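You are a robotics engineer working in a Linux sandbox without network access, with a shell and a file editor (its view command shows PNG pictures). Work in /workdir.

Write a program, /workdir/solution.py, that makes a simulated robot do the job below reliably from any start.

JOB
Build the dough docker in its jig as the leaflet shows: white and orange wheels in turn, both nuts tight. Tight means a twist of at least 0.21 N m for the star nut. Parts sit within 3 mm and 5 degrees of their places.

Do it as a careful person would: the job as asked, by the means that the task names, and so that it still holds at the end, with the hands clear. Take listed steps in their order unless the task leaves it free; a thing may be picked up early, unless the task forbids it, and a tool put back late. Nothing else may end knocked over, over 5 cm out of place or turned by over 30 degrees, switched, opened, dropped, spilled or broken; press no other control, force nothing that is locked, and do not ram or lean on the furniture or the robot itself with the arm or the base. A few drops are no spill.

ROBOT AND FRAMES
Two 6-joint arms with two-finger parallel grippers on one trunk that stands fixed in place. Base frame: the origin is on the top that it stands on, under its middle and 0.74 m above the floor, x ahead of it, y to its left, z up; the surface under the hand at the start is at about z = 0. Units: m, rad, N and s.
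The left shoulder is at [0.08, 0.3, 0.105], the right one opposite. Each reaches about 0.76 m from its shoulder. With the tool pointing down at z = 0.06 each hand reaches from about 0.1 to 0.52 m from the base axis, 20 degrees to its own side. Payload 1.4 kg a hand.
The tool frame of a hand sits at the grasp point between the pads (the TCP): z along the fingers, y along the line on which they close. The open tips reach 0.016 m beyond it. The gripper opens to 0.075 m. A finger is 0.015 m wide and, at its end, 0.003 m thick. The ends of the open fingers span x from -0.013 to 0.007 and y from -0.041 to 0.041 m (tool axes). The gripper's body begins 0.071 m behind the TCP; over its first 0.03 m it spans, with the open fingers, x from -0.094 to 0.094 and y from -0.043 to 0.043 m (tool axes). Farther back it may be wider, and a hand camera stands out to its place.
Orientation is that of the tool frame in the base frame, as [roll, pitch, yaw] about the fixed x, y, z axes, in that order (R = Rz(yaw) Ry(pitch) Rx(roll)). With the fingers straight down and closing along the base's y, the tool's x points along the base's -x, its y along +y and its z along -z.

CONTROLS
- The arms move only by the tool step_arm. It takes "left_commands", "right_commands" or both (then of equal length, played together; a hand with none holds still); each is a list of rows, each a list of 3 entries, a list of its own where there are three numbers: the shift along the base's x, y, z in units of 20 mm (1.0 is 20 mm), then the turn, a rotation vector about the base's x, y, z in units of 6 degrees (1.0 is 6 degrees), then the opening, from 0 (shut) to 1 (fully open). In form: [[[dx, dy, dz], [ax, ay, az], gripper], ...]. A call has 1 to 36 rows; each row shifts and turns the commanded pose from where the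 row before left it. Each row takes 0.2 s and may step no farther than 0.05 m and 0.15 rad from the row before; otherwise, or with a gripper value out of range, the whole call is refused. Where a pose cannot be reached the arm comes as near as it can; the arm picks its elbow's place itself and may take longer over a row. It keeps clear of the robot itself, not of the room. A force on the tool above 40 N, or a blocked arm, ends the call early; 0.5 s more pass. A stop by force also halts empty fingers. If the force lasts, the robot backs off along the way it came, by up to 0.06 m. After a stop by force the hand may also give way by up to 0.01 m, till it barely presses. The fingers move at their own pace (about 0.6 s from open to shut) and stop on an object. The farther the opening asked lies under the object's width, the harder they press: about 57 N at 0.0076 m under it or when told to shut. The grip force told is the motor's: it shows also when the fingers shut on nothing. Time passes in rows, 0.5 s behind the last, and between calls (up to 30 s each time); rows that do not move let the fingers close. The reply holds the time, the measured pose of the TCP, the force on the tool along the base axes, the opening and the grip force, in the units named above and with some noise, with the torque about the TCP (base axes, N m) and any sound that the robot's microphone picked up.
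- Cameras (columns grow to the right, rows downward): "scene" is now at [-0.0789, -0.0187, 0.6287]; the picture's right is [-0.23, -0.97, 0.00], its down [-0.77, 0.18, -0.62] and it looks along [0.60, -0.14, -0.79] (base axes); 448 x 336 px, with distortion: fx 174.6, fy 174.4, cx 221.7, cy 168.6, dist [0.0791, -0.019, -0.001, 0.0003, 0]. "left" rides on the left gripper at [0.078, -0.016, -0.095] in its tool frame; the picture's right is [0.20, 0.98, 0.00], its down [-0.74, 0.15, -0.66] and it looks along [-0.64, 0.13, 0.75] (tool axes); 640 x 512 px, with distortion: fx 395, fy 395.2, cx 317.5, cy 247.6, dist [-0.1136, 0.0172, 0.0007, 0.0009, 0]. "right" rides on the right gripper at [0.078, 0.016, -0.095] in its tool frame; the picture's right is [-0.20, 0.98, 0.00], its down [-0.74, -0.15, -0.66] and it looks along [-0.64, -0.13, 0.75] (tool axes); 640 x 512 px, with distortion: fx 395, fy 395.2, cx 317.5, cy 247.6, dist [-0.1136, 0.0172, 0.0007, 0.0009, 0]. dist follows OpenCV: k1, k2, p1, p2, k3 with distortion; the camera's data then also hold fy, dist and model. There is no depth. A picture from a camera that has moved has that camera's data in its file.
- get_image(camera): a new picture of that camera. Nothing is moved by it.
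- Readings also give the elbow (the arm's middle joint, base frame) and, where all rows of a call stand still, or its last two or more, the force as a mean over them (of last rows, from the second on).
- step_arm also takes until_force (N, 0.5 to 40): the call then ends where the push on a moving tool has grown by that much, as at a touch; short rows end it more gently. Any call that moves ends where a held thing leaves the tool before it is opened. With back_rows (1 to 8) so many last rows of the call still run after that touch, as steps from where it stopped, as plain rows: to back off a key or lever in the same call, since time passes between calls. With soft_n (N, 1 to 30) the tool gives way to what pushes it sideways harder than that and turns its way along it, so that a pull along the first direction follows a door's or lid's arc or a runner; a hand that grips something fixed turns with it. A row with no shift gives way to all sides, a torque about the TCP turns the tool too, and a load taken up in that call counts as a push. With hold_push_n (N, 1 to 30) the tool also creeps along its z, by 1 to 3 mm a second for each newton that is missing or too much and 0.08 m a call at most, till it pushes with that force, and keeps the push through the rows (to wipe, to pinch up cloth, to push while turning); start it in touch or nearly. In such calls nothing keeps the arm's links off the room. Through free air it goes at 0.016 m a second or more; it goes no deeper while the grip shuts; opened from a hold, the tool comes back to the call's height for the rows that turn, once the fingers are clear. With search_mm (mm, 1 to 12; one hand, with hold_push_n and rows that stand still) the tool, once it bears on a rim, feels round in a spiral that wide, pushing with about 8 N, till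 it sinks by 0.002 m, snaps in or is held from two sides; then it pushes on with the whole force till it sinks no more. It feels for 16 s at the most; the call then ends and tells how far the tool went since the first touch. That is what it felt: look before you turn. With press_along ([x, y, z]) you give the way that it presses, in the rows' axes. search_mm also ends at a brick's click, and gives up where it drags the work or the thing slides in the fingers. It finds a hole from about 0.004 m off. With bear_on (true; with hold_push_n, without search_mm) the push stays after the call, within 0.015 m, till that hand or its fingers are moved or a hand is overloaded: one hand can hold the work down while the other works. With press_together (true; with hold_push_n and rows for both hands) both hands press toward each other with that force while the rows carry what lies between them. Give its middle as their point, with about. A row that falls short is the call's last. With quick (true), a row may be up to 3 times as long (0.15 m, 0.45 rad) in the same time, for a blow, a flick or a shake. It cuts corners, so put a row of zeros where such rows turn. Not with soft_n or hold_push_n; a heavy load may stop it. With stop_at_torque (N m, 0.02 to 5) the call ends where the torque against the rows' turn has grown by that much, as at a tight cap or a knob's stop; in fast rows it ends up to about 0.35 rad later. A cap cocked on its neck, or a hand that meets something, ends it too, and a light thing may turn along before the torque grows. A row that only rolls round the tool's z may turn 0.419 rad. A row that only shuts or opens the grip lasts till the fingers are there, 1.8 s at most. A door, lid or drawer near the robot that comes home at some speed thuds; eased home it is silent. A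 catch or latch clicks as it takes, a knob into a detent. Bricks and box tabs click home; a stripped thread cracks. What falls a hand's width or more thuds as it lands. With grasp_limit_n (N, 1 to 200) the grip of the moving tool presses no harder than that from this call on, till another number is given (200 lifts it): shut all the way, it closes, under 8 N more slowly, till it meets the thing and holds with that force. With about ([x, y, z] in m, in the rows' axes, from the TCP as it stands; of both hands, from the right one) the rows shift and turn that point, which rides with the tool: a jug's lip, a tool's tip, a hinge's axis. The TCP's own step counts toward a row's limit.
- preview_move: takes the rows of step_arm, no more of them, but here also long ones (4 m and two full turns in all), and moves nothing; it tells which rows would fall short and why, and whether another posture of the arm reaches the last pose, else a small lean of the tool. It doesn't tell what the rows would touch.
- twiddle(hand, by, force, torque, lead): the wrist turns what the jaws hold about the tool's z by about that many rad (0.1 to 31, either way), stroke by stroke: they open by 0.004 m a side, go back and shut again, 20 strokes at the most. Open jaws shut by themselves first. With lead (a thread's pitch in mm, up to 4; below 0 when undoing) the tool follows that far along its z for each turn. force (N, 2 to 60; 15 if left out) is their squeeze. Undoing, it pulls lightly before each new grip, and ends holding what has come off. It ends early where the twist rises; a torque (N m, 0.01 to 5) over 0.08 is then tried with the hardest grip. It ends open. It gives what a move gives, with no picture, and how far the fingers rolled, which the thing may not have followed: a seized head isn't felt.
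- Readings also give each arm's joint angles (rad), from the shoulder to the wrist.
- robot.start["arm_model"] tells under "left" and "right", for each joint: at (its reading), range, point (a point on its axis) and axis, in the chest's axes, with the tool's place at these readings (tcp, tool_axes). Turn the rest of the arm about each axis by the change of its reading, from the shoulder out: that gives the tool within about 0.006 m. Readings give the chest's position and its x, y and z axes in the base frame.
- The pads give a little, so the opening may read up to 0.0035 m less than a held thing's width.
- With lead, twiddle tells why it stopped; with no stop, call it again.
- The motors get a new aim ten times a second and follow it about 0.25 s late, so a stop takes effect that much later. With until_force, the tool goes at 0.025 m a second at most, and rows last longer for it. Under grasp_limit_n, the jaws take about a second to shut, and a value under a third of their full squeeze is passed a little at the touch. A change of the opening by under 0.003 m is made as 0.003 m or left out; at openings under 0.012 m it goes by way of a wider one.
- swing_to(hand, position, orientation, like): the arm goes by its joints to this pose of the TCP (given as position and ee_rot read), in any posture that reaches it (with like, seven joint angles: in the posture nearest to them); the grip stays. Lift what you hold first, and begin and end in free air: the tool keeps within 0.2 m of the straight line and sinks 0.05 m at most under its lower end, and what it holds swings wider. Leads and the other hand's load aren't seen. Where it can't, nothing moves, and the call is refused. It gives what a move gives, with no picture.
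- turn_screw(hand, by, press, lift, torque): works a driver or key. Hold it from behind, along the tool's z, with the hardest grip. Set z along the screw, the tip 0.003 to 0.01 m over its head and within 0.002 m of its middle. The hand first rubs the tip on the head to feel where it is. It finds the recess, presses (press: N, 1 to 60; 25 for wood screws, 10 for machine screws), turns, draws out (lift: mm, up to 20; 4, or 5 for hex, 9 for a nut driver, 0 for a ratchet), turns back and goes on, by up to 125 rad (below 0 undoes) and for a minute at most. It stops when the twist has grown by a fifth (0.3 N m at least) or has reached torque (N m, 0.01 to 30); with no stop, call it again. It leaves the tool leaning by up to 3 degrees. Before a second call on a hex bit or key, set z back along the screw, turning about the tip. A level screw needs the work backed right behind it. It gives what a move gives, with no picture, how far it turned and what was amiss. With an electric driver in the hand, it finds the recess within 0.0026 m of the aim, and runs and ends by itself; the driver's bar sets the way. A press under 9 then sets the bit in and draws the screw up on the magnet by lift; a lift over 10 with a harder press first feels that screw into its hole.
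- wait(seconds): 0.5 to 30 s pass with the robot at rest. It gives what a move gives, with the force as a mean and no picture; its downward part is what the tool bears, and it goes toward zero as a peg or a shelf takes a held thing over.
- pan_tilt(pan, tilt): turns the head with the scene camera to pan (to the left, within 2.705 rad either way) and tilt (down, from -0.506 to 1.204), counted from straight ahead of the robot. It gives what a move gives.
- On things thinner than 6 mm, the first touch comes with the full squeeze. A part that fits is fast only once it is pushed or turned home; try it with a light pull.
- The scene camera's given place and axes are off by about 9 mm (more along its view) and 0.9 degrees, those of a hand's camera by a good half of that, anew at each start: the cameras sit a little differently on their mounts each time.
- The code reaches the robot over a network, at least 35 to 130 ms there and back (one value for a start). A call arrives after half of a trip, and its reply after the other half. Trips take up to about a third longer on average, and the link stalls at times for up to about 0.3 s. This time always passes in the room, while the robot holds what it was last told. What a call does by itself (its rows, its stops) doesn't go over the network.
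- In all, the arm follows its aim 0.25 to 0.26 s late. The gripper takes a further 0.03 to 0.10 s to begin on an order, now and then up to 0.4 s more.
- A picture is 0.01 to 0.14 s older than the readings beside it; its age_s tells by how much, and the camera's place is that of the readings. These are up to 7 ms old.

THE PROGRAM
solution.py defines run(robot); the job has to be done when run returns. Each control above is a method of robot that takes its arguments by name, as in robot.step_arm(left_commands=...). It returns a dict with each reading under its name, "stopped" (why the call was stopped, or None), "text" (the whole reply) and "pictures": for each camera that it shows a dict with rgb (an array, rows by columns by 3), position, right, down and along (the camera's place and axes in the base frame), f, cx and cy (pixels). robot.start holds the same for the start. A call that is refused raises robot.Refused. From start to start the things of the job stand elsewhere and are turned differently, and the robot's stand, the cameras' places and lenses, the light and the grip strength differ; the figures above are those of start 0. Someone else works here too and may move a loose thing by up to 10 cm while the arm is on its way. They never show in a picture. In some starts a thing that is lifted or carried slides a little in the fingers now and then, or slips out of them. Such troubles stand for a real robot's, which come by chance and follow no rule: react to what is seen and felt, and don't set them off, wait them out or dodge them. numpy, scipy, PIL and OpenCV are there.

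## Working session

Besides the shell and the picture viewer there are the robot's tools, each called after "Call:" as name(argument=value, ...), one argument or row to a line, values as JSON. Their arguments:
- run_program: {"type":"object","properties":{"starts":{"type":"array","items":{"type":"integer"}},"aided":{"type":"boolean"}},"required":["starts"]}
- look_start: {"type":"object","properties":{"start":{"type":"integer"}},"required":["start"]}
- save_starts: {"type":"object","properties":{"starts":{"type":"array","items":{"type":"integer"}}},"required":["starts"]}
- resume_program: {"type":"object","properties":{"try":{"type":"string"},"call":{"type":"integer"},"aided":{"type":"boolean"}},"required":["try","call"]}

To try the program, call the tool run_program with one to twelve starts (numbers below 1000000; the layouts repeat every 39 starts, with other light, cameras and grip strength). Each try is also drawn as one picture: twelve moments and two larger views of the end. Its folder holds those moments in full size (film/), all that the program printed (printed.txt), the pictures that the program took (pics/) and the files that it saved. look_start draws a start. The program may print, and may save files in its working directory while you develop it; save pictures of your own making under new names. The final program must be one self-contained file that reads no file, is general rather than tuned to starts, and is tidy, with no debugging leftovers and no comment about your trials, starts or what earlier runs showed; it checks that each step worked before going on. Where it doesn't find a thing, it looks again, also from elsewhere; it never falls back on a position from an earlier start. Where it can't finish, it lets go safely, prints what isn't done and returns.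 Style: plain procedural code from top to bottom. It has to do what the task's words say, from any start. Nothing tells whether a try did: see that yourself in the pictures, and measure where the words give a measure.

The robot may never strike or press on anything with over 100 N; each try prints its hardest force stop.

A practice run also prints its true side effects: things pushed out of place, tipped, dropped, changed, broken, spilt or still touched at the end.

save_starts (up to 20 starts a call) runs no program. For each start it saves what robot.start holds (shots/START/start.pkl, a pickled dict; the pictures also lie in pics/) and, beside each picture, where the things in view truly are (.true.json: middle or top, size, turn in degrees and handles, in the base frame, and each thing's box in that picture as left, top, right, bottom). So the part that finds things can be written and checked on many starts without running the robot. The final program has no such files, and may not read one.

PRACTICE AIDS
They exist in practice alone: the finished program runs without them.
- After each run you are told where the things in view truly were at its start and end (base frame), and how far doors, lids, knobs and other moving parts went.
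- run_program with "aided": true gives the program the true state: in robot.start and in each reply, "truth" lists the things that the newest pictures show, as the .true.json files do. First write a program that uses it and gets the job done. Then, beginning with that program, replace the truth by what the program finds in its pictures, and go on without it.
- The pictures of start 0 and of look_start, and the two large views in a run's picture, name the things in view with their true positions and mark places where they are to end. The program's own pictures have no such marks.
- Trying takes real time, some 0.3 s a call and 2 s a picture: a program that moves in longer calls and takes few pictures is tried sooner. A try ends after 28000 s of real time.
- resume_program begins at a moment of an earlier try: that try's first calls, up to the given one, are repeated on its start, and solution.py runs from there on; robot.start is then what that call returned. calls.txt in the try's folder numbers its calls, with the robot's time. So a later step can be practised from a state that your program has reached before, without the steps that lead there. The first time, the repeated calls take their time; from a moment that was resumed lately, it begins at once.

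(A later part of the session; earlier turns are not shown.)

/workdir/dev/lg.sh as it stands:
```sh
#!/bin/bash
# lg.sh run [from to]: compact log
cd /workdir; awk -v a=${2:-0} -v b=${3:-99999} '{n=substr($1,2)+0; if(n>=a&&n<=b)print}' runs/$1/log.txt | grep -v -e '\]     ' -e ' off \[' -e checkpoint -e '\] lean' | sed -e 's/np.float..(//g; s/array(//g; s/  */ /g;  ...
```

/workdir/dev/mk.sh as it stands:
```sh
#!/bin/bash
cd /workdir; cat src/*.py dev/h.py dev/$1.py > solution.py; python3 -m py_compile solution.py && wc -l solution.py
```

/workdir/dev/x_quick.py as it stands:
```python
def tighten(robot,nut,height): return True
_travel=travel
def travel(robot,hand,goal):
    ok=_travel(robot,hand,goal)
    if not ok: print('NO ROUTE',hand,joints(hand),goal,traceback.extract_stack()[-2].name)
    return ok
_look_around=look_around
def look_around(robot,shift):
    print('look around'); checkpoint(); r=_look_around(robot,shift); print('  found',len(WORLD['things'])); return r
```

```bash
cd /workdir && (timeout 560 python3 dev/t56.py $(seq 0 2 38) > t56a.txt 2>&1 &) ; timeout 560 python3 dev/t56.py $(seq 1 2 37) > t56b.txt 2>&1; sleep 15; sort -n t56a.txt t56b.txt | cut -c1-220
```

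```text
0 -0.07 bR16/1 bR16/1 sL36/6d65 wR28/3d49 wR28/1d35 wR28/1d15 wL28/1 wL28/1d5 hR30/1d10 sR24/1d10 nR22/1 nR34/2 36s
1 0.03 bR16/1 bR16/1 sR36/6d65 wL28/3d49 wL28/1d35 wL28/1d15 wR28/1 - hL50/2 sL36/4d10 nR28/1 nR22/1 42s
2 0.43 [wL-8/3] bL16/1 bL16/1 sL30/6d65 wL28/3d49 wL28/1d35 wL28/1d15 wL22/1d9 wL34/1d5 hL30/1d10 sL18/1d5 nL22/1 nL22/1 63s
3 0.03 bR16/1 bR16/1 sR30/9d65 wL28/3d49 wL28/1d35 wL28/1d15 wL22/1d9 wL28/1d5 hR45/2d5 sR30/11d10 nL22/1 nL22/1 54s
4 0.33 [sL20/3] bL16/1 bL16/1 sL36/6d65 wL28/3d49 wL28/2d35 wL22/1d15 wL22/2 - hL30/1d10 sL24/0d10 nL22/1 nL22/1 34s
5 0.33 [sL42/6] [nL10/0] bL16/1 bL16/1 sL36/6d65 wL28/3d49 wL22/1d35 wL22/1d15 wL22/0 wL22/1d5 hL30/1d10 - nL22/1 nL22/1 50s
6 0.33 bL16/1 bL16/1 sL36/6d65 wL28/3d49 wL22/1d35 wL22/1d15 wL22/1 wL22/1d5 hL30/1d10 sL18/2d10 nL22/1 nL22/1 35s
7 0.33 bL16/1 bL20/2 sL30/6d65 wL28/3d49 wL22/1d35 wL22/1d15 wL22/1 wL28/1d5 hL30/1d10 sL24/0d10 nL22/1 nL22/1 35s
8 0.33 [sL-16/2] bL16/1 bL16/1 sL24/6d70 wL28/3d49 wL22/1d35 wL22/1d15 wL22/1 wL22/1d5 hL30/1d10 sL12/3d10 nL22/1 nL22/1 39s
9 0.33 bL16/1 bL16/1 sL30/6d65 wL28/3d49 wL28/1d35 wL22/1d15 wL22/1 wL22/2d5 hL30/1d10 sL18/1d5 nL22/1 nL22/1 37s
10 -0.07 bR16/1 bR16/1 sR36/6d65 wR28/3d49 wR28/1d35 wR28/1d15 wR22/1d9 wL28/1d5 hR30/1d10 sR24/1d10 nR22/1 nR22/1 42s
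11 0.03 bR16/1 bR16/1 sL36/6d65 wL28/3d49 wL28/1d35 wL28/1d15 wL22/1d9 wL22/1d5 hL50/2 sR30/1d10 nL22/1 nR22/1 49s
12 0.33 [sL20/1] bL16/1 bL16/1 sL36/6d65 wL28/3d49 wL22/1d35 wL22/1d15 wL22/1 wL22/1d5 hL30/1d10 sL12/3d5 nL22/1 nL22/1 47s
13 0.43 bL16/1 bL20/1 sL24/7d70 wL28/3d49 wL28/1d35 wL22/1d15 wL22/1d9 wL22/1d5 hL30/1d10 sL24/1d10 nL22/1 nL22/1 45s
14 0.33 bL16/1 bL16/1 sL24/7d70 wL28/3d49 wL22/1d35 wL22/1d15 wL22/1 wL22/1d5 hL30/1d10 sL24/0d10 nL22/1 nL22/1 36s
15 0.33 bL16/1 bL20/2 sL30/7d65 wL28/3d49 wL22/1d35 wL22/1d15 wL22/1 wL22/1d5 hL30/1d10 sL24/0d10 nL22/1 nL34/2 33s
16 -0.07 bR16/1 bR16/1 sR36/6d65 wR28/3d49 wR28/1d35 wR28/1d15 wL28/1 - hR30/1d10 sR24/1d10 nR22/1 nR28/2 34s
17 0.33 bL16/1 bL16/1 sL30/7d65 wL28/3d49 wL22/1d35 wL22/1d15 wL22/1 wL22/1d5 hL30/1d10 sL18/2d10 nL22/1 nL28/2 27s
18 0.03 [wL0/1] bR20/1 bR16/1 sR24/20d70 wL28/3d49 wL28/1d35 wL28/1d15 wL22/1d9 wL22/1d5 hR45/2d5 - nL22/1 - 66s
19 0.03 bR20/1 bR16/1 sR24/12d70 wL28/3d49 wL28/1d35 wL28/1d15 wR28/1 - hR45/2d5 sR24/15d10 nL22/1 nL34/2 55s
20 0.33 bL16/1 bL16/1 sL24/6d70 wL28/3d49 wL22/1d35 wL22/1d15 wL22/1 wL22/1d5 hL30/1d10 sL24/0d10 nL22/1 nL22/1 39s
21 0.03 [n NOGRIP 0.49 0.01] bR16/1 bR16/1 sL30/6d65 wL28/3d49 wL28/1d35 wL28/1d15 wL22/1d9 wL22/1d5 hR45/3d10 sL30/1d10 nR28/2 [n NOGRIP 0.49 0.01]n!!!(0.49 0.01 -104) 52s
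22 -0.07 bR16/1 bR16/1 sR24/7d70 wR28/3d49 wL28/2d35 wL28/1d15 - - hR30/1d10 sR18/1d5 nL34/2 nR34/2 26s
23 0.33 bL16/1 bL16/1 sL24/6d70 wL28/3d49 wL22/1d35 wL22/1d15 wL22/1 - hL30/1d10 sL18/1d5 nL22/1 nL22/2 31s
24 0.03 bR16/1 bR16/1 sR30/14d79 wL28/3d49 wL28/1d35 wL28/1d15 wL22/1d9 wL28/1d5 hR45/3d5 sR36/2d10 nL22/1 nL22/1 50s
25 0.43 bL16/1 bL20/2 sL24/7d70 wL28/3d49 wL22/1d35 wL28/1d15 - - hL30/1d10 sL18/1d5 nL22/1 nL22/1 27s
```

```bash
cd /workdir && tail -n +2 dev/x_quick.py > dev/x_all.py && dev/mk.sh x_all
```

```text
2337 solution.py
```

Call:
run_program(
  starts=[135,138,151,117,120,122,125,128,136,141,142,119],
  aided=true,
)

```text
start 135: the program ran to its end; ended at 2060 s after 959 calls; force stops 0; side effects: none; picture: runs/034_start135/film.png
truly, at the start (base frame, m): long bolt middle [0.165, -0.106, 0.083], turned -95.0 degrees; side arm middle [0.516, -0.265, 0.004], turned -114.0 degrees; long bolt middle [0.21, -0.109, 0.083], turned -95.0 degrees; pin wheel middle [0.24, 0.086, 0.011], turned 127.0 degrees; pin wheel middle [0.17, 0.297, 0.011], turned -168.0 degrees; pin wheel middle [0.389, 0.232, 0.011], turned 150.0 degrees; pin wheel middle [0.476, 0.176, 0.011], turned -5.0 degrees; pin wheel middle [0.295, 0.227, 0.011], turned 39.0 degrees; star nut middle [0.317, -0.19, 0.008], turned 92.0 degrees; star nut middle [0.147, 0.055, 0.008], turned 126.0 degrees; hopper middle [0.39, -0.415, 0.023], turned -90.0 degrees; bridge middle [0.48, -0.485, 0.005], turned -90.0 degrees; thumb nut middle [0.38, -0.52, 0.007], turned -90.0 degrees; bolt rack middle [0.225, -0.11, 0.035], turned -95.0 degrees; dough docker leaflet middle [0.634, 0.03, 0.133], turned -90.0 degrees; grain mill leaflet middle [0.634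, -0.65, 0.133], turned -90.0 degrees
truly, at the end (base frame, m): long bolt middle [0.37, 0.03, 0.085], turned -93.0 degrees; side arm middle [0.343, 0.029, 0.141], turned -179.0 degrees; long bolt middle [0.315, 0.03, 0.085], turned -93.0 degrees; side arm middle [0.343, 0.029, 0.022], turned -180.0 degrees; pin wheel middle [0.315, 0.03, 0.125], turned 107.0 degrees; pin wheel middle [0.315, 0.03, 0.059], turned 145.0 degrees; pin wheel middle [0.315, 0.03, 0.037], turned 109.0 degrees; pin wheel middle [0.315, 0.03, 0.103], turned -37.0 degrees; pin wheel middle [0.315, 0.03, 0.081], turned -37.0 degrees; docker handle middle [0.426, 0.03, 0.082], turned -90.0 degrees; star nut middle [0.314, 0.03, 0.153], turned -154.0 degrees; star nut middle [0.37, 0.03, 0.154], turned 69.0 degrees; burr housing middle [0.27, -0.4, 0.019], turned -90.0 degrees; flour bin middle [0.276, -0.505, 0.023], turned -90.0 degrees; hopper middle [0.39, -0.415, 0.023], turned -90.0 degrees; thumb nut middle [0.38, -0.52, 0.007], turned -90.0 degrees
left 0
calls 959 sim 2060 real 3333 cpu 127 MB 1262

start 138: the program ran to its end; ended at 3693 s after 1712 calls; force stops 0; side effects: none; picture: runs/034_start138/film.png
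truly, at the start (base frame, m): long bolt middle [0.363, -0.226, 0.083], turned -90.0 degrees; side arm middle [0.472, -0.093, 0.004], turned -23.0 degrees; long bolt middle [0.408, -0.226, 0.083], turned -90.0 degrees; side arm middle [0.186, -0.146, 0.004], turned 38.0 degrees; pin wheel middle [0.261, 0.144, 0.011], turned 169.0 degrees; pin wheel middle [0.158, -0.056, 0.011], turned -169.0 degrees; pin wheel middle [0.356, 0.298, 0.011], turned -37.0 degrees; pin wheel middle [0.333, -0.11, 0.011], turned -101.0 degrees; pin wheel middle [0.362, 0.202, 0.011], turned -30.0 degrees; docker handle middle [0.52, -0.226, 0.078], turned -90.0 degrees; star nut middle [0.22, -0.258, 0.008], turned -126.0 degrees; bolt rack middle [0.423, -0.226, 0.035], turned -90.0 degrees; hopper middle [0.39, -0.415, 0.023], turned -90.0 degrees; burr housing middle [0.27, -0.4, 0.019], turned -90.0 degrees; bridge middle [0.48, -0.485, 0.005], turned -90.0 degrees; thumb nut middle [0.38, -0.52, 0.007], turned -90.0 degrees
truly, at the end (base frame, m): long bolt middle [0.37, 0.03, 0.085], turned -90.0 degrees; side arm middle [0.342, 0.031, 0.141], turned 0.0 degrees; long bolt middle [0.315, 0.03, 0.085], turned -90.0 degrees; side arm middle [0.342, 0.03, 0.022], turned -180.0 degrees; pin wheel middle [0.314, 0.031, 0.125], turned 144.0 degrees; pin wheel middle [0.315, 0.031, 0.059], turned -131.0 degrees; pin wheel middle [0.314, 0.031, 0.081], turned -108.0 degrees; pin wheel middle [0.314, 0.031, 0.103], turned -36.0 degrees; pin wheel middle [0.315, 0.03, 0.037], turned -1.0 degrees; docker handle middle [0.425, 0.031, 0.082], turned -90.0 degrees; star nut middle [0.22, -0.258, 0.008], turned -126.0 degrees; star nut middle [0.37, 0.03, 0.162], turned -58.0 degrees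; burr housing middle [0.27, -0.4, 0.019], turned -90.0 degrees; flour bin middle [0.276, -0.505, 0.023], turned -90.0 degrees; hopper middle [0.39, -0.415, 0.023], turned -90.0 degrees; thumb nut middle [0.38, -0.52, 0.007], turned -90.0 degrees
left 3
calls 1712 sim 3693 real 3525 cpu 340 MB 668

start 151: the program ran to its end; ended at 3956 s after 1812 calls; force stops 0; side effects: none; picture: runs/034_start151/film.png
truly, at the start (base frame, m): long bolt middle [0.291, -0.216, 0.083], turned -89.0 degrees; side arm middle [0.327, -0.081, 0.004], turned -92.0 degrees; long bolt middle [0.336, -0.215, 0.083], turned -89.0 degrees; side arm middle [0.154, -0.152, 0.004], turned 134.0 degrees; pin wheel middle [0.192, 0.016, 0.011], turned 139.0 degrees; pin wheel middle [0.207, 0.117, 0.011], turned 101.0 degrees; pin wheel middle [0.439, 0.147, 0.011], turned -144.0 degrees; pin wheel middle [0.461, -0.061, 0.011], turned 61.0 degrees; docker handle middle [0.448, -0.212, 0.078], turned -91.0 degrees; star nut middle [0.183, 0.21, 0.008], turned 162.0 degrees; star nut middle [0.223, -0.063, 0.008], turned -142.0 degrees; bolt rack middle [0.351, -0.213, 0.035], turned -89.0 degrees; hopper middle [0.39, -0.415, 0.023], turned -90.0 degrees; burr housing middle [0.27, -0.4, 0.019], turned -90.0 degrees; bridge middle [0.48, -0.485, 0.005], turned -90.0 degrees; thumb nut middle [0.38, -0.52, 0.007], turned -90.0 degrees
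truly, at the end (base frame, m): long bolt middle [0.315, 0.03, 0.085], turned -90.0 degrees; side arm middle [0.342, 0.03, 0.022], turned -179.0 degrees; long bolt middle [0.37, 0.03, 0.085], turned -90.0 degrees; side arm middle [0.342, 0.029, 0.141], turned -180.0 degrees; pin wheel middle [0.315, 0.03, 0.037], turned -143.0 degrees; pin wheel middle [0.314, 0.03, 0.103], turned 35.0 degrees; pin wheel middle [0.314, 0.03, 0.081], turned 144.0 degrees; pin wheel middle [0.314, 0.031, 0.059], turned 180.0 degrees; pin wheel middle [0.314, 0.03, 0.125], turned 72.0 degrees; docker handle middle [0.425, 0.03, 0.082], turned -90.0 degrees; star nut middle [0.183, 0.21, 0.008], turned 162.0 degrees; star nut middle [0.37, 0.03, 0.161], turned -118.0 degrees; burr housing middle [0.27, -0.4, 0.019], turned -90.0 degrees; flour bin middle [0.276, -0.505, 0.023], turned -90.0 degrees; hopper middle [0.39, -0.415, 0.023], turned -90.0 degrees; thumb nut middle [0.38, -0.52, 0.007], turned -90.0 degrees
left 3
calls 1812 sim 3956 real 3573 cpu 362 MB 905

start 117: the program ran to its end; ended at 2492 s after 1201 calls; force stops 0; side effects: none; picture: runs/034_start117/film.png
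truly, at the start (base frame, m): long bolt middle [0.287, -0.371, 0.083], turned -80.0 degrees; side arm middle [0.336, -0.178, 0.004], turned -81.0 degrees; long bolt middle [0.331, -0.363, 0.083], turned -80.0 degrees; side arm middle [0.277, -0.198, 0.004], turned 106.0 degrees; pin wheel middle [0.202, 0.065, 0.011], turned 21.0 degrees; pin wheel middle [0.307, 0.049, 0.011], turned 106.0 degrees; pin wheel middle [0.401, 0.057, 0.011], turned -79.0 degrees; pin wheel middle [0.421, 0.217, 0.011], turned -129.0 degrees; pin wheel middle [0.312, 0.189, 0.011], turned 168.0 degrees; docker handle middle [0.441, -0.342, 0.078], turned -80.0 degrees; star nut middle [0.204, -0.242, 0.008], turned -34.0 degrees; star nut middle [0.497, -0.263, 0.008], turned 146.0 degrees; bolt rack middle [0.346, -0.36, 0.035], turned -80.0 degrees; dough docker leaflet middle [0.588, 0.04, 0.133], turned -91.0 degrees; hopper middle [0.39, -0.515, 0.023], turned -90.0 degrees; burr housing middle [0.27, -0.5, 0.019], turned -90.0 degrees
truly, at the end (base frame, m): long bolt middle [0.314, -0.07, 0.085], turned -3.0 degrees; side arm middle [0.342, -0.07, 0.141], turned -179.0 degrees; long bolt middle [0.37, -0.07, 0.085], turned -3.0 degrees; side arm middle [0.342, -0.07, 0.022], turned -179.0 degrees; pin wheel middle [0.314, -0.07, 0.037], turned 0.0 degrees; pin wheel middle [0.314, -0.07, 0.059], turned 109.0 degrees; pin wheel middle [0.315, -0.07, 0.081], turned -73.0 degrees; pin wheel middle [0.315, -0.07, 0.103], turned 144.0 degrees; pin wheel middle [0.314, -0.07, 0.125], turned 144.0 degrees; docker handle middle [0.426, -0.07, 0.082], turned -90.0 degrees; star nut middle [0.314, -0.07, 0.153], turned 53.0 degrees; star nut middle [0.37, -0.07, 0.154], turned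 86.0 degrees; burr housing middle [0.27, -0.5, 0.019], turned -90.0 degrees; bolt rack middle [0.346, -0.36, 0.035], turned -80.0 degrees; hopper middle [0.39, -0.515, 0.023], turned -90.0 degrees; flour bin middle [0.276, -0.605, 0.023], turned -90.0 degrees
left 0
calls 1201 sim 2492 real 3582 cpu 139 MB 904

start 120: the program ran to its end; ended at 2506 s after 1167 calls; force stops 0; side effects: none; picture: runs/034_start120/film.png
truly, at the start (base frame, m): long bolt middle [0.283, -0.194, 0.083], turned -96.0 degrees; side arm middle [0.448, 0.145, 0.004], turned -102.0 degrees; long bolt middle [0.328, -0.198, 0.083], turned -96.0 degrees; side arm middle [0.477, -0.127, 0.004], turned -66.0 degrees; pin wheel middle [0.15, 0.093, 0.011], turned -151.0 degrees; pin wheel middle [0.202, -0.003, 0.011], turned -69.0 degrees; pin wheel middle [0.348, 0.201, 0.011], turned -120.0 degrees; pin wheel middle [0.382, 0.361, 0.011], turned -29.0 degrees; pin wheel middle [0.266, 0.112, 0.011], turned 3.0 degrees; docker handle middle [0.439, -0.209, 0.078], turned -96.0 degrees; star nut middle [0.211, -0.198, 0.008], turned 159.0 degrees; star nut middle [0.402, -0.073, 0.008], turned -102.0 degrees; bolt rack middle [0.343, -0.199, 0.035], turned -96.0 degrees; hopper middle [0.39, -0.415, 0.023], turned -90.0 degrees; burr housing middle [0.27, -0.4, 0.019], turned -90.0 degrees; bridge middle [0.48, -0.485, 0.005], turned -90.0 degrees
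truly, at the end (base frame, m): long bolt middle [0.37, 0.03, 0.085], turned -93.0 degrees; side arm middle [0.342, 0.03, 0.022], turned 0.0 degrees; long bolt middle [0.315, 0.03, 0.085], turned -93.0 degrees; side arm middle [0.343, 0.03, 0.141], turned 1.0 degrees; pin wheel middle [0.315, 0.03, 0.081], turned -72.0 degrees; pin wheel middle [0.315, 0.03, 0.103], turned -36.0 degrees; pin wheel middle [0.315, 0.03, 0.037], turned -173.0 degrees; pin wheel middle [0.315, 0.03, 0.059], turned -108.0 degrees; pin wheel middle [0.315, 0.03, 0.125], turned 36.0 degrees; docker handle middle [0.426, 0.03, 0.082], turned -90.0 degrees; star nut middle [0.314, 0.03, 0.153], turned -94.0 degrees; star nut middle [0.37, 0.03, 0.154], turned 66.0 degrees; burr housing middle [0.27, -0.4, 0.019], turned -90.0 degrees; flour bin middle [0.276, -0.505, 0.023], turned -90.0 degrees; hopper middle [0.39, -0.415, 0.023], turned -90.0 degrees; thumb nut middle [0.38, -0.52, 0.007], turned -90.0 degrees
left 0
calls 1167 sim 2506 real 3569 cpu 173 MB 850

start 122: the program ran to its end; ended at 2189 s after 1052 calls; force stops 0; side effects: none; picture: runs/034_start122/film.png
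truly, at the start (base frame, m): long bolt middle [0.241, 0.089, 0.083], turned -92.0 degrees; side arm middle [0.286, 0.48, 0.004], turned 81.0 degrees; long bolt middle [0.286, 0.087, 0.083], turned -92.0 degrees; side arm middle [0.532, -0.014, 0.004], turned 77.0 degrees; pin wheel middle [0.159, 0.464, 0.011], turned 128.0 degrees; pin wheel middle [0.187, 0.655, 0.011], turned 125.0 degrees; pin wheel middle [0.419, 0.524, 0.011], turned 158.0 degrees; pin wheel middle [0.423, 0.186, 0.011], turned -124.0 degrees; docker handle middle [0.398, 0.083, 0.078], turned -92.0 degrees; star nut middle [0.118, 0.081, 0.008], turned -78.0 degrees; star nut middle [0.236, 0.337, 0.008], turned 84.0 degrees; thumb nut middle [0.38, -0.22, 0.007], turned -90.0 degrees; bridge middle [0.48, -0.185, 0.005], turned -90.0 degrees; flour bin middle [0.276, -0.205, 0.023], turned -90.0 degrees; hopper middle [0.39, -0.115, 0.023], turned -90.0 degrees; dough docker leaflet middle [0.632, 0.335, 0.133], turned -88.0 degrees
truly, at the end (base frame, m): long bolt middle [0.315, 0.33, 0.085], turned -4.0 degrees; side arm middle [0.343, 0.329, 0.141], turned 1.0 degrees; long bolt middle [0.37, 0.33, 0.085], turned -93.0 degrees; side arm middle [0.342, 0.33, 0.022], turned 179.0 degrees; pin wheel middle [0.315, 0.33, 0.125], turned 37.0 degrees; pin wheel middle [0.315, 0.33, 0.059], turned 32.0 degrees; pin wheel middle [0.315, 0.33, 0.081], turned 107.0 degrees; pin wheel middle [0.315, 0.33, 0.103], turned 73.0 degrees; pin wheel middle [0.315, 0.33, 0.037], turned -109.0 degrees; docker handle middle [0.426, 0.33, 0.082], turned -90.0 degrees; star nut middle [0.314, 0.33, 0.153], turned 3.0 degrees; star nut middle [0.37, 0.33, 0.154], turned -157.0 degrees; ring burr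 middle [0.318, -0.56, 0.012], turned -90.0 degrees; spindle middle [0.415, -0.622, 0.081], turned -90.0 degrees; thumb nut middle [0.38, -0.22, 0.007], turned -90.0 degrees; spindle holder middle [0.415, -0.622, 0.015], turned -90.0 degrees
left 0
calls 1052 sim 2189 real 3386 cpu 166 MB 1030

start 125: the program ran to its end; ended at 2149 s after 997 calls; force stops 0; side effects: none; picture: runs/034_start125/film.png
truly, at the start (base frame, m): long bolt middle [0.272, 0.054, 0.083], turned -85.0 degrees; side arm middle [0.188, 0.303, 0.004], turned 4.0 degrees; long bolt middle [0.317, 0.058, 0.083], turned -85.0 degrees; side arm middle [0.248, 0.194, 0.004], turned -127.0 degrees; pin wheel middle [0.13, 0.447, 0.011], turned -43.0 degrees; pin wheel middle [0.311, 0.456, 0.011], turned -180.0 degrees; pin wheel middle [0.414, 0.545, 0.011], turned -168.0 degrees; pin wheel middle [0.116, 0.578, 0.011], turned -107.0 degrees; pin wheel middle [0.415, 0.444, 0.011], turned 160.0 degrees; docker handle middle [0.429, 0.068, 0.078], turned -85.0 degrees; star nut middle [0.459, 0.156, 0.008], turned 161.0 degrees; star nut middle [0.316, 0.534, 0.008], turned -69.0 degrees; thumb nut middle [0.38, -0.22, 0.007], turned -90.0 degrees; bridge middle [0.48, -0.185, 0.005], turned -90.0 degrees; flour bin middle [0.276, -0.205, 0.023], turned -90.0 degrees; hopper middle [0.39, -0.115, 0.023], turned -90.0 degrees
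truly, at the end (base frame, m): long bolt middle [0.37, 0.33, 0.085], turned -3.0 degrees; side arm middle [0.342, 0.33, 0.141], turned 0.0 degrees; long bolt middle [0.314, 0.33, 0.085], turned 87.0 degrees; side arm middle [0.342, 0.33, 0.022], turned -179.0 degrees; pin wheel middle [0.314, 0.33, 0.125], turned 179.0 degrees; pin wheel middle [0.315, 0.33, 0.059], turned 176.0 degrees; pin wheel middle [0.315, 0.33, 0.037], turned 143.0 degrees; pin wheel middle [0.315, 0.33, 0.103], turned 144.0 degrees; pin wheel middle [0.315, 0.33, 0.081], turned 179.0 degrees; docker handle middle [0.426, 0.331, 0.082], turned -90.0 degrees; star nut middle [0.314, 0.33, 0.153], turned -149.0 degrees; star nut middle [0.37, 0.33, 0.154], turned 66.0 degrees; ring burr middle [0.318, -0.56, 0.012], turned -90.0 degrees; spindle middle [0.415, -0.622, 0.081], turned -90.0 degrees; flour bin middle [0.276, -0.205, 0.023], turned -90.0 degrees; thumb nut middle [0.38, -0.22, 0.007], turned -90.0 degrees
left 0
calls 997 sim 2149 real 3309 cpu 174 MB 973

start 128: the program ran to its end; ended at 3329 s after 1681 calls; force stops 0; side effects: none; picture: runs/034_start128/film.png
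truly, at the start (base frame, m): long bolt middle [0.25, -0.198, 0.083], turned -88.0 degrees; side arm middle [0.175, -0.073, 0.004], turned 99.0 degrees; long bolt middle [0.295, -0.196, 0.083], turned -88.0 degrees; side arm middle [0.278, -0.29, 0.004], turned -20.0 degrees; pin wheel middle [0.262, 0.143, 0.011], turned -176.0 degrees; pin wheel middle [0.336, 0.294, 0.011], turned 7.0 degrees; pin wheel middle [0.217, 0.047, 0.011], turned 117.0 degrees; pin wheel middle [0.428, 0.171, 0.011], turned -65.0 degrees; docker handle middle [0.407, -0.192, 0.078], turned -88.0 degrees; star nut middle [0.251, -0.051, 0.008], turned 73.0 degrees; star nut middle [0.374, -0.114, 0.008], turned -140.0 degrees; hopper middle [0.39, -0.415, 0.023], turned -90.0 degrees; bolt rack middle [0.31, -0.196, 0.035], turned -88.0 degrees; burr housing middle [0.27, -0.4, 0.019], turned -90.0 degrees; bridge middle [0.48, -0.485, 0.005], turned -90.0 degrees; thumb nut middle [0.38, -0.52, 0.007], turned -90.0 degrees
truly, at the end (base frame, m): long bolt middle [0.334, 0.012, 0.085], turned -92.0 degrees; side arm middle [0.346, 0.044, 0.022], turned -29.0 degrees; long bolt middle [0.37, 0.03, 0.085], turned -90.0 degrees; side arm middle [0.278, -0.29, 0.004], turned -20.0 degrees; pin wheel middle [0.183, 0.209, 0.011], turned -2.0 degrees; pin wheel middle [0.262, 0.143, 0.011], turned -176.0 degrees; pin wheel middle [0.336, 0.294, 0.011], turned 7.0 degrees; pin wheel middle [0.428, 0.171, 0.011], turned -65.0 degrees; docker handle middle [0.407, -0.192, 0.078], turned -88.0 degrees; star nut middle [0.251, -0.051, 0.008], turned 73.0 degrees; star nut middle [0.374, -0.114, 0.008], turned -140.0 degrees; burr housing middle [0.27, -0.4, 0.019], turned -90.0 degrees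; flour bin middle [0.276, -0.505, 0.023], turned -90.0 degrees; hopper middle [0.39, -0.415, 0.023], turned -90.0 degrees; thumb nut middle [0.38, -0.52, 0.007], turned -90.0 degrees; bolt rack middle [0.31, -0.196, 0.035], turned -88.0 degrees
left 11
calls 1681 sim 3329 real 3154 cpu 256 MB 663

start 136: the program ran to its end; ended at 1982 s after 940 calls; force stops 0; side effects: none; picture: runs/034_start136/film.png
truly, at the start (base frame, m): long bolt middle [0.187, -0.13, 0.083], turned -110.0 degrees; side arm middle [0.435, -0.088, 0.004], turned 127.0 degrees; long bolt middle [0.229, -0.145, 0.083], turned -110.0 degrees; side arm middle [0.56, -0.279, 0.004], turned -142.0 degrees; pin wheel middle [0.194, 0.045, 0.011], turned -176.0 degrees; pin wheel middle [0.435, 0.309, 0.011], turned -129.0 degrees; pin wheel middle [0.334, 0.108, 0.011], turned -123.0 degrees; docker handle middle [0.334, -0.184, 0.078], turned -110.0 degrees; star nut middle [0.243, 0.136, 0.008], turned -81.0 degrees; star nut middle [0.426, 0.118, 0.008], turned -110.0 degrees; hopper middle [0.39, -0.415, 0.023], turned -90.0 degrees; burr housing middle [0.27, -0.4, 0.019], turned -90.0 degrees; bolt rack middle [0.243, -0.15, 0.035], turned -110.0 degrees; bridge middle [0.48, -0.485, 0.005], turned -90.0 degrees; thumb nut middle [0.38, -0.52, 0.007], turned -90.0 degrees; flour bin middle [0.276, -0.505, 0.023], turned -90.0 degrees
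truly, at the end (base frame, m): long bolt middle [0.37, 0.03, 0.085], turned -93.0 degrees; side arm middle [0.342, 0.03, 0.022], turned -179.0 degrees; long bolt middle [0.315, 0.03, 0.085], turned -93.0 degrees; side arm middle [0.342, 0.029, 0.141], turned -180.0 degrees; pin wheel middle [0.315, 0.029, 0.125], turned 110.0 degrees; pin wheel middle [0.315, 0.03, 0.103], turned 109.0 degrees; pin wheel middle [0.315, 0.03, 0.037], turned -107.0 degrees; pin wheel middle [0.315, 0.03, 0.059], turned 145.0 degrees; pin wheel middle [0.315, 0.03, 0.081], turned -71.0 degrees; docker handle middle [0.426, 0.03, 0.082], turned -90.0 degrees; star nut middle [0.37, 0.03, 0.154], turned 68.0 degrees; star nut middle [0.314, 0.03, 0.153], turned 30.0 degrees; burr housing middle [0.27, -0.4, 0.019], turned -90.0 degrees; flour bin middle [0.276, -0.505, 0.023], turned -90.0 degrees; hopper middle [0.39, -0.415, 0.023], turned -90.0 degrees; thumb nut middle [0.38, -0.52, 0.007], turned -90.0 degrees
left 0
calls 940 sim 1982 real 3312 cpu 130 MB 885

start 141: the program ran to its end; ended at 2367 s after 1024 calls; force stops 0; side effects: none; picture: runs/034_start141/film.png
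truly, at the start (base frame, m): long bolt middle [0.274, -0.164, 0.083], turned -85.0 degrees; side arm middle [0.329, -0.306, 0.004], turned 24.0 degrees; long bolt middle [0.319, -0.16, 0.083], turned -85.0 degrees; side arm middle [0.475, -0.125, 0.004], turned 48.0 degrees; pin wheel middle [0.24, 0.128, 0.011], turned 80.0 degrees; pin wheel middle [0.078, 0.102, 0.011], turned 5.0 degrees; pin wheel middle [0.38, 0.267, 0.011], turned 29.0 degrees; pin wheel middle [0.428, 0.138, 0.011], turned -60.0 degrees; pin wheel middle [0.164, 0.132, 0.011], turned -89.0 degrees; docker handle middle [0.431, -0.152, 0.078], turned -86.0 degrees; star nut middle [0.066, -0.137, 0.008], turned -84.0 degrees; star nut middle [0.202, -0.014, 0.008], turned 25.0 degrees; hopper middle [0.39, -0.415, 0.023], turned -90.0 degrees; bolt rack middle [0.334, -0.159, 0.035], turned -85.0 degrees; burr housing middle [0.27, -0.4, 0.019], turned -90.0 degrees; bridge middle [0.48, -0.485, 0.005], turned -90.0 degrees
truly, at the end (base frame, m): long bolt middle [0.315, 0.03, 0.085], turned -94.0 degrees; side arm middle [0.342, 0.03, 0.022], turned 1.0 degrees; long bolt middle [0.37, 0.03, 0.085], turned -93.0 degrees; side arm middle [0.343, 0.03, 0.141], turned 0.0 degrees; pin wheel middle [0.315, 0.03, 0.081], turned 37.0 degrees; pin wheel middle [0.315, 0.03, 0.103], turned 108.0 degrees; pin wheel middle [0.315, 0.03, 0.037], turned -37.0 degrees; pin wheel middle [0.315, 0.03, 0.059], turned -138.0 degrees; pin wheel middle [0.314, 0.03, 0.125], turned 0.0 degrees; docker handle middle [0.426, 0.03, 0.082], turned -90.0 degrees; star nut middle [0.314, 0.03, 0.153], turned 142.0 degrees; star nut middle [0.37, 0.03, 0.154], turned -46.0 degrees; burr housing middle [0.27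, -0.4, 0.019], turned -90.0 degrees; flour bin middle [0.276, -0.505, 0.023], turned -90.0 degrees; hopper middle [0.39, -0.415, 0.023], turned -90.0 degrees; thumb nut middle [0.38, -0.52, 0.007], turned -90.0 degrees
left 0
calls 1024 sim 2367 real 3438 cpu 147 MB 1166

start 142: the program ran to its end; ended at 1797 s after 828 calls; force stops 0; side effects: none; picture: runs/034_start142/film.png
truly, at the start (base frame, m): side arm middle [0.204, 0.124, 0.004], turned -172.0 degrees; long bolt middle [0.214, 0.201, 0.083], turned -85.0 degrees; side arm middle [0.453, 0.209, 0.004], turned 42.0 degrees; pin wheel middle [0.449, 0.3, 0.011], turned -169.0 degrees; pin wheel middle [0.343, 0.782, 0.011], turned -68.0 degrees; pin wheel middle [0.163, 0.509, 0.011], turned 129.0 degrees; pin wheel middle [0.155, 0.39, 0.011], turned 110.0 degrees; pin wheel middle [0.312, 0.615, 0.011], turned 38.0 degrees; docker handle middle [0.326, 0.211, 0.078], turned -85.0 degrees; star nut middle [0.471, 0.082, 0.008], turned 107.0 degrees; star nut middle [0.26, 0.33, 0.008], turned -121.0 degrees; thumb nut middle [0.38, -0.12, 0.007], turned -90.0 degrees; bolt rack middle [0.229, 0.202, 0.035], turned -85.0 degrees; ring burr middle [0.318, -0.46, 0.012], turned -90.0 degrees; grain mill leaflet middle [0.634, -0.25, 0.133], turned -90.0 degrees; spindle middle [0.415, -0.522, 0.081], turned -90.0 degrees
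truly, at the end (base frame, m): long bolt middle [0.314, 0.43, 0.085], turned -3.0 degrees; side arm middle [0.342, 0.43, 0.141], turned -180.0 degrees; long bolt middle [0.37, 0.43, 0.085], turned -3.0 degrees; side arm middle [0.342, 0.429, 0.022], turned 1.0 degrees; pin wheel middle [0.315, 0.43, 0.037], turned -108.0 degrees; pin wheel middle [0.315, 0.43, 0.059], turned -108.0 degrees; pin wheel middle [0.314, 0.43, 0.125], turned 72.0 degrees; pin wheel middle [0.315, 0.43, 0.103], turned -180.0 degrees; pin wheel middle [0.315, 0.43, 0.081], turned 36.0 degrees; docker handle middle [0.426, 0.43, 0.082], turned -90.0 degrees; star nut middle [0.37, 0.43, 0.154], turned 83.0 degrees; star nut middle [0.314, 0.43, 0.153], turned -54.0 degrees; ring burr middle [0.318, -0.46, 0.012], turned -90.0 degrees; spindle middle [0.415, -0.522, 0.081], turned -90.0 degrees; spindle holder middle [0.415, -0.522, 0.015], turned -90.0 degrees; bolt rack middle [0.229, 0.202, 0.035], turned -85.0 degrees
left 0
calls 828 sim 1797 real 3187 cpu 97 MB 954

start 119: the program ran to its end; ended at 1889 s after 897 calls; force stops 0; side effects: none; picture: runs/034_start119/film.png
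truly, at the start (base frame, m): long bolt middle [0.211, 0.154, 0.083], turned -77.0 degrees; side arm middle [0.26, 0.325, 0.004], turned -101.0 degrees; long bolt middle [0.255, 0.164, 0.083], turned -77.0 degrees; side arm middle [0.47, 0.099, 0.004], turned 5.0 degrees; pin wheel middle [0.199, 0.726, 0.011], turned -120.0 degrees; pin wheel middle [0.51, 0.658, 0.011], turned -133.0 degrees; pin wheel middle [0.22, 0.436, 0.011], turned -96.0 degrees; pin wheel middle [0.404, 0.564, 0.011], turned 69.0 degrees; docker handle middle [0.364, 0.189, 0.078], turned -77.0 degrees; star nut middle [0.27, 0.526, 0.008], turned 22.0 degrees; star nut middle [0.311, 0.635, 0.008], turned 23.0 degrees; thumb nut middle [0.38, -0.12, 0.007], turned -90.0 degrees; ring burr middle [0.318, -0.46, 0.012], turned -90.0 degrees; grain mill leaflet middle [0.634, -0.25, 0.133], turned -90.0 degrees; spindle middle [0.415, -0.522, 0.081], turned -90.0 degrees; flour bin middle [0.276, -0.105, 0.023], turned -90.0 degrees
truly, at the end (base frame, m): long bolt middle [0.314, 0.43, 0.085], turned -3.0 degrees; side arm middle [0.342, 0.43, 0.022], turned -179.0 degrees; long bolt middle [0.37, 0.43, 0.085], turned -93.0 degrees; side arm middle [0.342, 0.43, 0.141], turned 1.0 degrees; pin wheel middle [0.315, 0.43, 0.037], turned 0.0 degrees; pin wheel middle [0.315, 0.43, 0.059], turned 180.0 degrees; pin wheel middle [0.314, 0.43, 0.125], turned -145.0 degrees; pin wheel middle [0.315, 0.43, 0.103], turned -36.0 degrees; pin wheel middle [0.315, 0.43, 0.081], turned 107.0 degrees; docker handle middle [0.426, 0.43, 0.082], turned -90.0 degrees; star nut middle [0.314, 0.43, 0.153], turned 9.0 degrees; star nut middle [0.37, 0.43, 0.154], turned -98.0 degrees; spindle middle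 [0.415, -0.522, 0.081], turned -90.0 degrees; spindle holder middle [0.415, -0.522, 0.015], turned -90.0 degrees; bolt rack middle [0.27, 0.167, 0.035], turned -77.0 degrees; sieve frame middle [0.33, -0.685, 0.02], turned -90.0 degrees
left 0
calls 897 sim 1889 real 3158 cpu 119 MB 1238
```

```bash
cd /workdir; for r in 138 151; do echo == $r; grep -n 'STEP nut' runs/034_start$r/log.txt | head -3; n=$(grep -m1 'STEP nut' runs/034_start$r/log.txt | sed 's/^\[\([0-9]*\).*/\1/'); dev/lg.sh 034_start$r $n | head -45; done
```

```text
== 138
214:[737 1552s] STEP nut black 0 cost 1.3 left (np.float64(-91.0), np.float64(27.0))
[737] tip 2 0.00 2 [-0.04 -0.64 -0.81]
[737] tip 2 0.00 2 [-0.56 -0.21 -0.57]
[737] STEP nut black 0 cost 1.3 left (-91.0), 27.0))
[741] located nut (0.93, [0.62, 2.06, -0.63, -0.03, 0.09, -0.08]))
[745] at grip [0.57 -0.2 0.28 -0.16 -0.18 0.03]
[748] in hand 0.83 0.83 [-0.25 0.04 0.12 0.07 -0.04 -2.17]
[752] in hand 0.78 0.78 [-0.14 0.09 0.23 -0.02 0.02 -2.8]
[752] tips (0, 0) [1] [0.31 1.16 -0.11]
[756] over [0.08 -0.19 4.14] [0. 0. 0.] true 0.9 -1.8 z 1.2 lean 0
[758] pecked [-2.56 1.78 -6.49] [0.9 0.6 1.6 -0.04 -0.08 0.06]
[763] inspect nut (0.95, [0.23, 1.35, -0.23, 0.02, -0.16, 63.01]))
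[767] tip 2 0.00 2 [0.2 0.23 -0.73]
[767] strokes inf left 0.0 22.00
[770] inspect nut (0.9, [0.25, 0.5 , 2.51, 0.03, -0.41, 62.68]))
[774] tip 2 0.00 2 [-0.18 0.3 -0.79]
[774] strokes inf left 0.0 22.00
[777] inspect nut (0.91, [0.53, 1.33, 2.87, -0.19, 0.36, 62.21]))
[782] tip 2 0.00 2 [-0. 0.42 -1.31]
[782] strokes inf left 0.0 22.00
[785] inspect nut (0.94, [-0.52, -0.46, 2.31, 0.35, 0.24, 62.05]))
[790] tip 2 0.00 2 [-0.41 -0.39 -1.08]
[790] look around
[862] found 13
[870] tip 2 0.00 2 [0.14 0.41 -0.43]
[870] strokes inf left 0.0 22.00
[873] inspect nut (0.92, [-0.02, 1.11, 3.86, -0.12, 0.34, 61.91]))
[878] tip 2 0.00 2 [-0.34 0.04 -0.56]
[878] strokes inf left 0.0 22.00
[881] inspect nut (0.96, [-0.06, 0.04, 2.55, 0.02, -0.12, 61.51]))
[886] tip 2 0.00 2 [-0.24 -0.02 -0.86]
[886] strokes inf left 0.0 22.00
[889] inspect nut (0.95, [-0.14, 1.15, 3.79, -0.27, 0.31, 62.]))
[894] tip 2 0.00 2 [-0.48 0.27 -0.55]
[894] look around
[967] found 13
[975] tip 2 0.00 2 [0.08 0.34 -0.34]
[975] strokes inf left 0.0 22.00
[978] inspect nut (0.93, [0.18, 1.18, 3.71, -0.44, 0.19, 62.05]))
[983] tip 2 0.00 2 [-0.1 0.41 -0.45]
[983] strokes inf left 0.0 22.00
[986] inspect nut (0.96, [0.16, 0.32, 2.89, 0.01, -0.06, 62.04]))
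[991] tip 2 0.00 2 [0.1 0.35 -0.78]
[991] strokes inf left 0.0 22.00
[994] inspect nut (0.92, [0.02, 1.2 , 3.97, -0.32, 0.4 , 62.22]))
[999] tip 2 0.00 2 [-0.14 0.4 -0.16]
== 151
225:[853 1817s] STEP nut black 0 cost 1.0 left (np.float64(-91.0), np.float64(22.0))
[853] tip 2 0.00 2 [0.21 0.08 -0.07]
[853] tip 2 0.00 2 [0.6 -0.17 -0.21]
[853] STEP nut black 0 cost 1.0 left (-91.0), 22.0))
[857] located nut (0.92, [0.44, -0.18, -0.68, 0.03, 0.08, -0.62]))
[861] at grip [-0.01 0.52 0.02 -0.13 0.19 0.01]
[864] in hand 0.77 0.77 [-0.23 -1.57 0.68 -0.16 0.14 -0.87]
[868] in hand 0.78 0.78 [-0.14 -1.32 0.82 0.02 0.14 -2.15]
[868] tips (0, 0) [1] [-0.18 0.14 -0.28]
[871] over [-0.51 -0.28 3.4] [0. 0. 0.] true 0.4 -0.9 z 0.5 lean 0
[873] pecked [-2.07 0.92 -6.9] [-1.1 0.9 3.8 -0.04 -0.04 -0.01]
[878] inspect nut (0.94, [0.54, 0.4 , -1.2 , 0.68, -0.27, 62.36]))
[882] tip 2 0.00 2 [0.29 0.22 -0.4]
[882] strokes inf left 0.0 22.00
[885] inspect nut (0.93, [0.21, 0.34, 2.64, 0.23, 0.41, 61.99]))
[889] tip 2 0.00 2 [-0.17 0.09 -0.04]
[889] strokes inf left 0.0 22.00
[892] inspect nut (0.92, [-0.22, -0.42, 2.08, -0.31, 0.01, 62.14]))
[896] tip 2 0.00 2 [0.26 0.5 -0.09]
[896] strokes inf left 0.0 22.00
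[899] inspect nut (0.92, [0.44, 0.85, 2.72, 0.46, 0.34, 62.16]))
[903] tip 2 0.00 2 [0.01 0.38 0.15]
[903] look around
[975] found 13
[987] tip 3 0.00 2 [0.22 0.03 -0.22]
[987] strokes inf left 0.0 22.00
[990] inspect nut (0.87, [1.2 , -0.03, 3.21, -0.05, -0.44, 62.15]))
[994] tip 2 0.00 2 [0.39 0.19 0.28]
[994] strokes inf left 0.0 22.00
[997] inspect nut (0.9, [-0.11, 0.13, 3.54, -0.08, 0.24, 61.51]))
[1001] tip 2 0.00 2 [-0.27 0.01 0.05]
[1001] strokes inf left 0.0 22.00
[1004] inspect nut (0.93, [0.25, 0.44, 3.19, 0.39, 0.29, 62.25]))
[1008] tip 2 0.00 2 [0.05 0.31 -0.04]
[1008] look around
[1080] found 13
[1092] tip 3 0.00 2 [0.32 -0.15 -0.47]
[1092] strokes inf left 0.0 22.00
[1095] inspect nut (0.9, [1.29, -0.12, 3.05, 0.12, -0.84, 61.68]))
[1099] tip 2 0.00 2 [0.24 0.13 -0.18]
[1099] strokes inf left 0.0 22.00
[1102] inspect nut (0.91, [-0.13, 0.36, 3.28, -0.13, 0.02, 61.59]))
[1106] tip 2 0.00 2 [-0.19 0.3 -0.04]
[1106] strokes inf left 0.0 22.00
[1109] inspect nut (0.93, [0.4 , 0.6 , 3.16, 0.09, 0.37, 61.62]))
[1113] tip 2 0.00 2 [0.37 0.86 -0.51]
```

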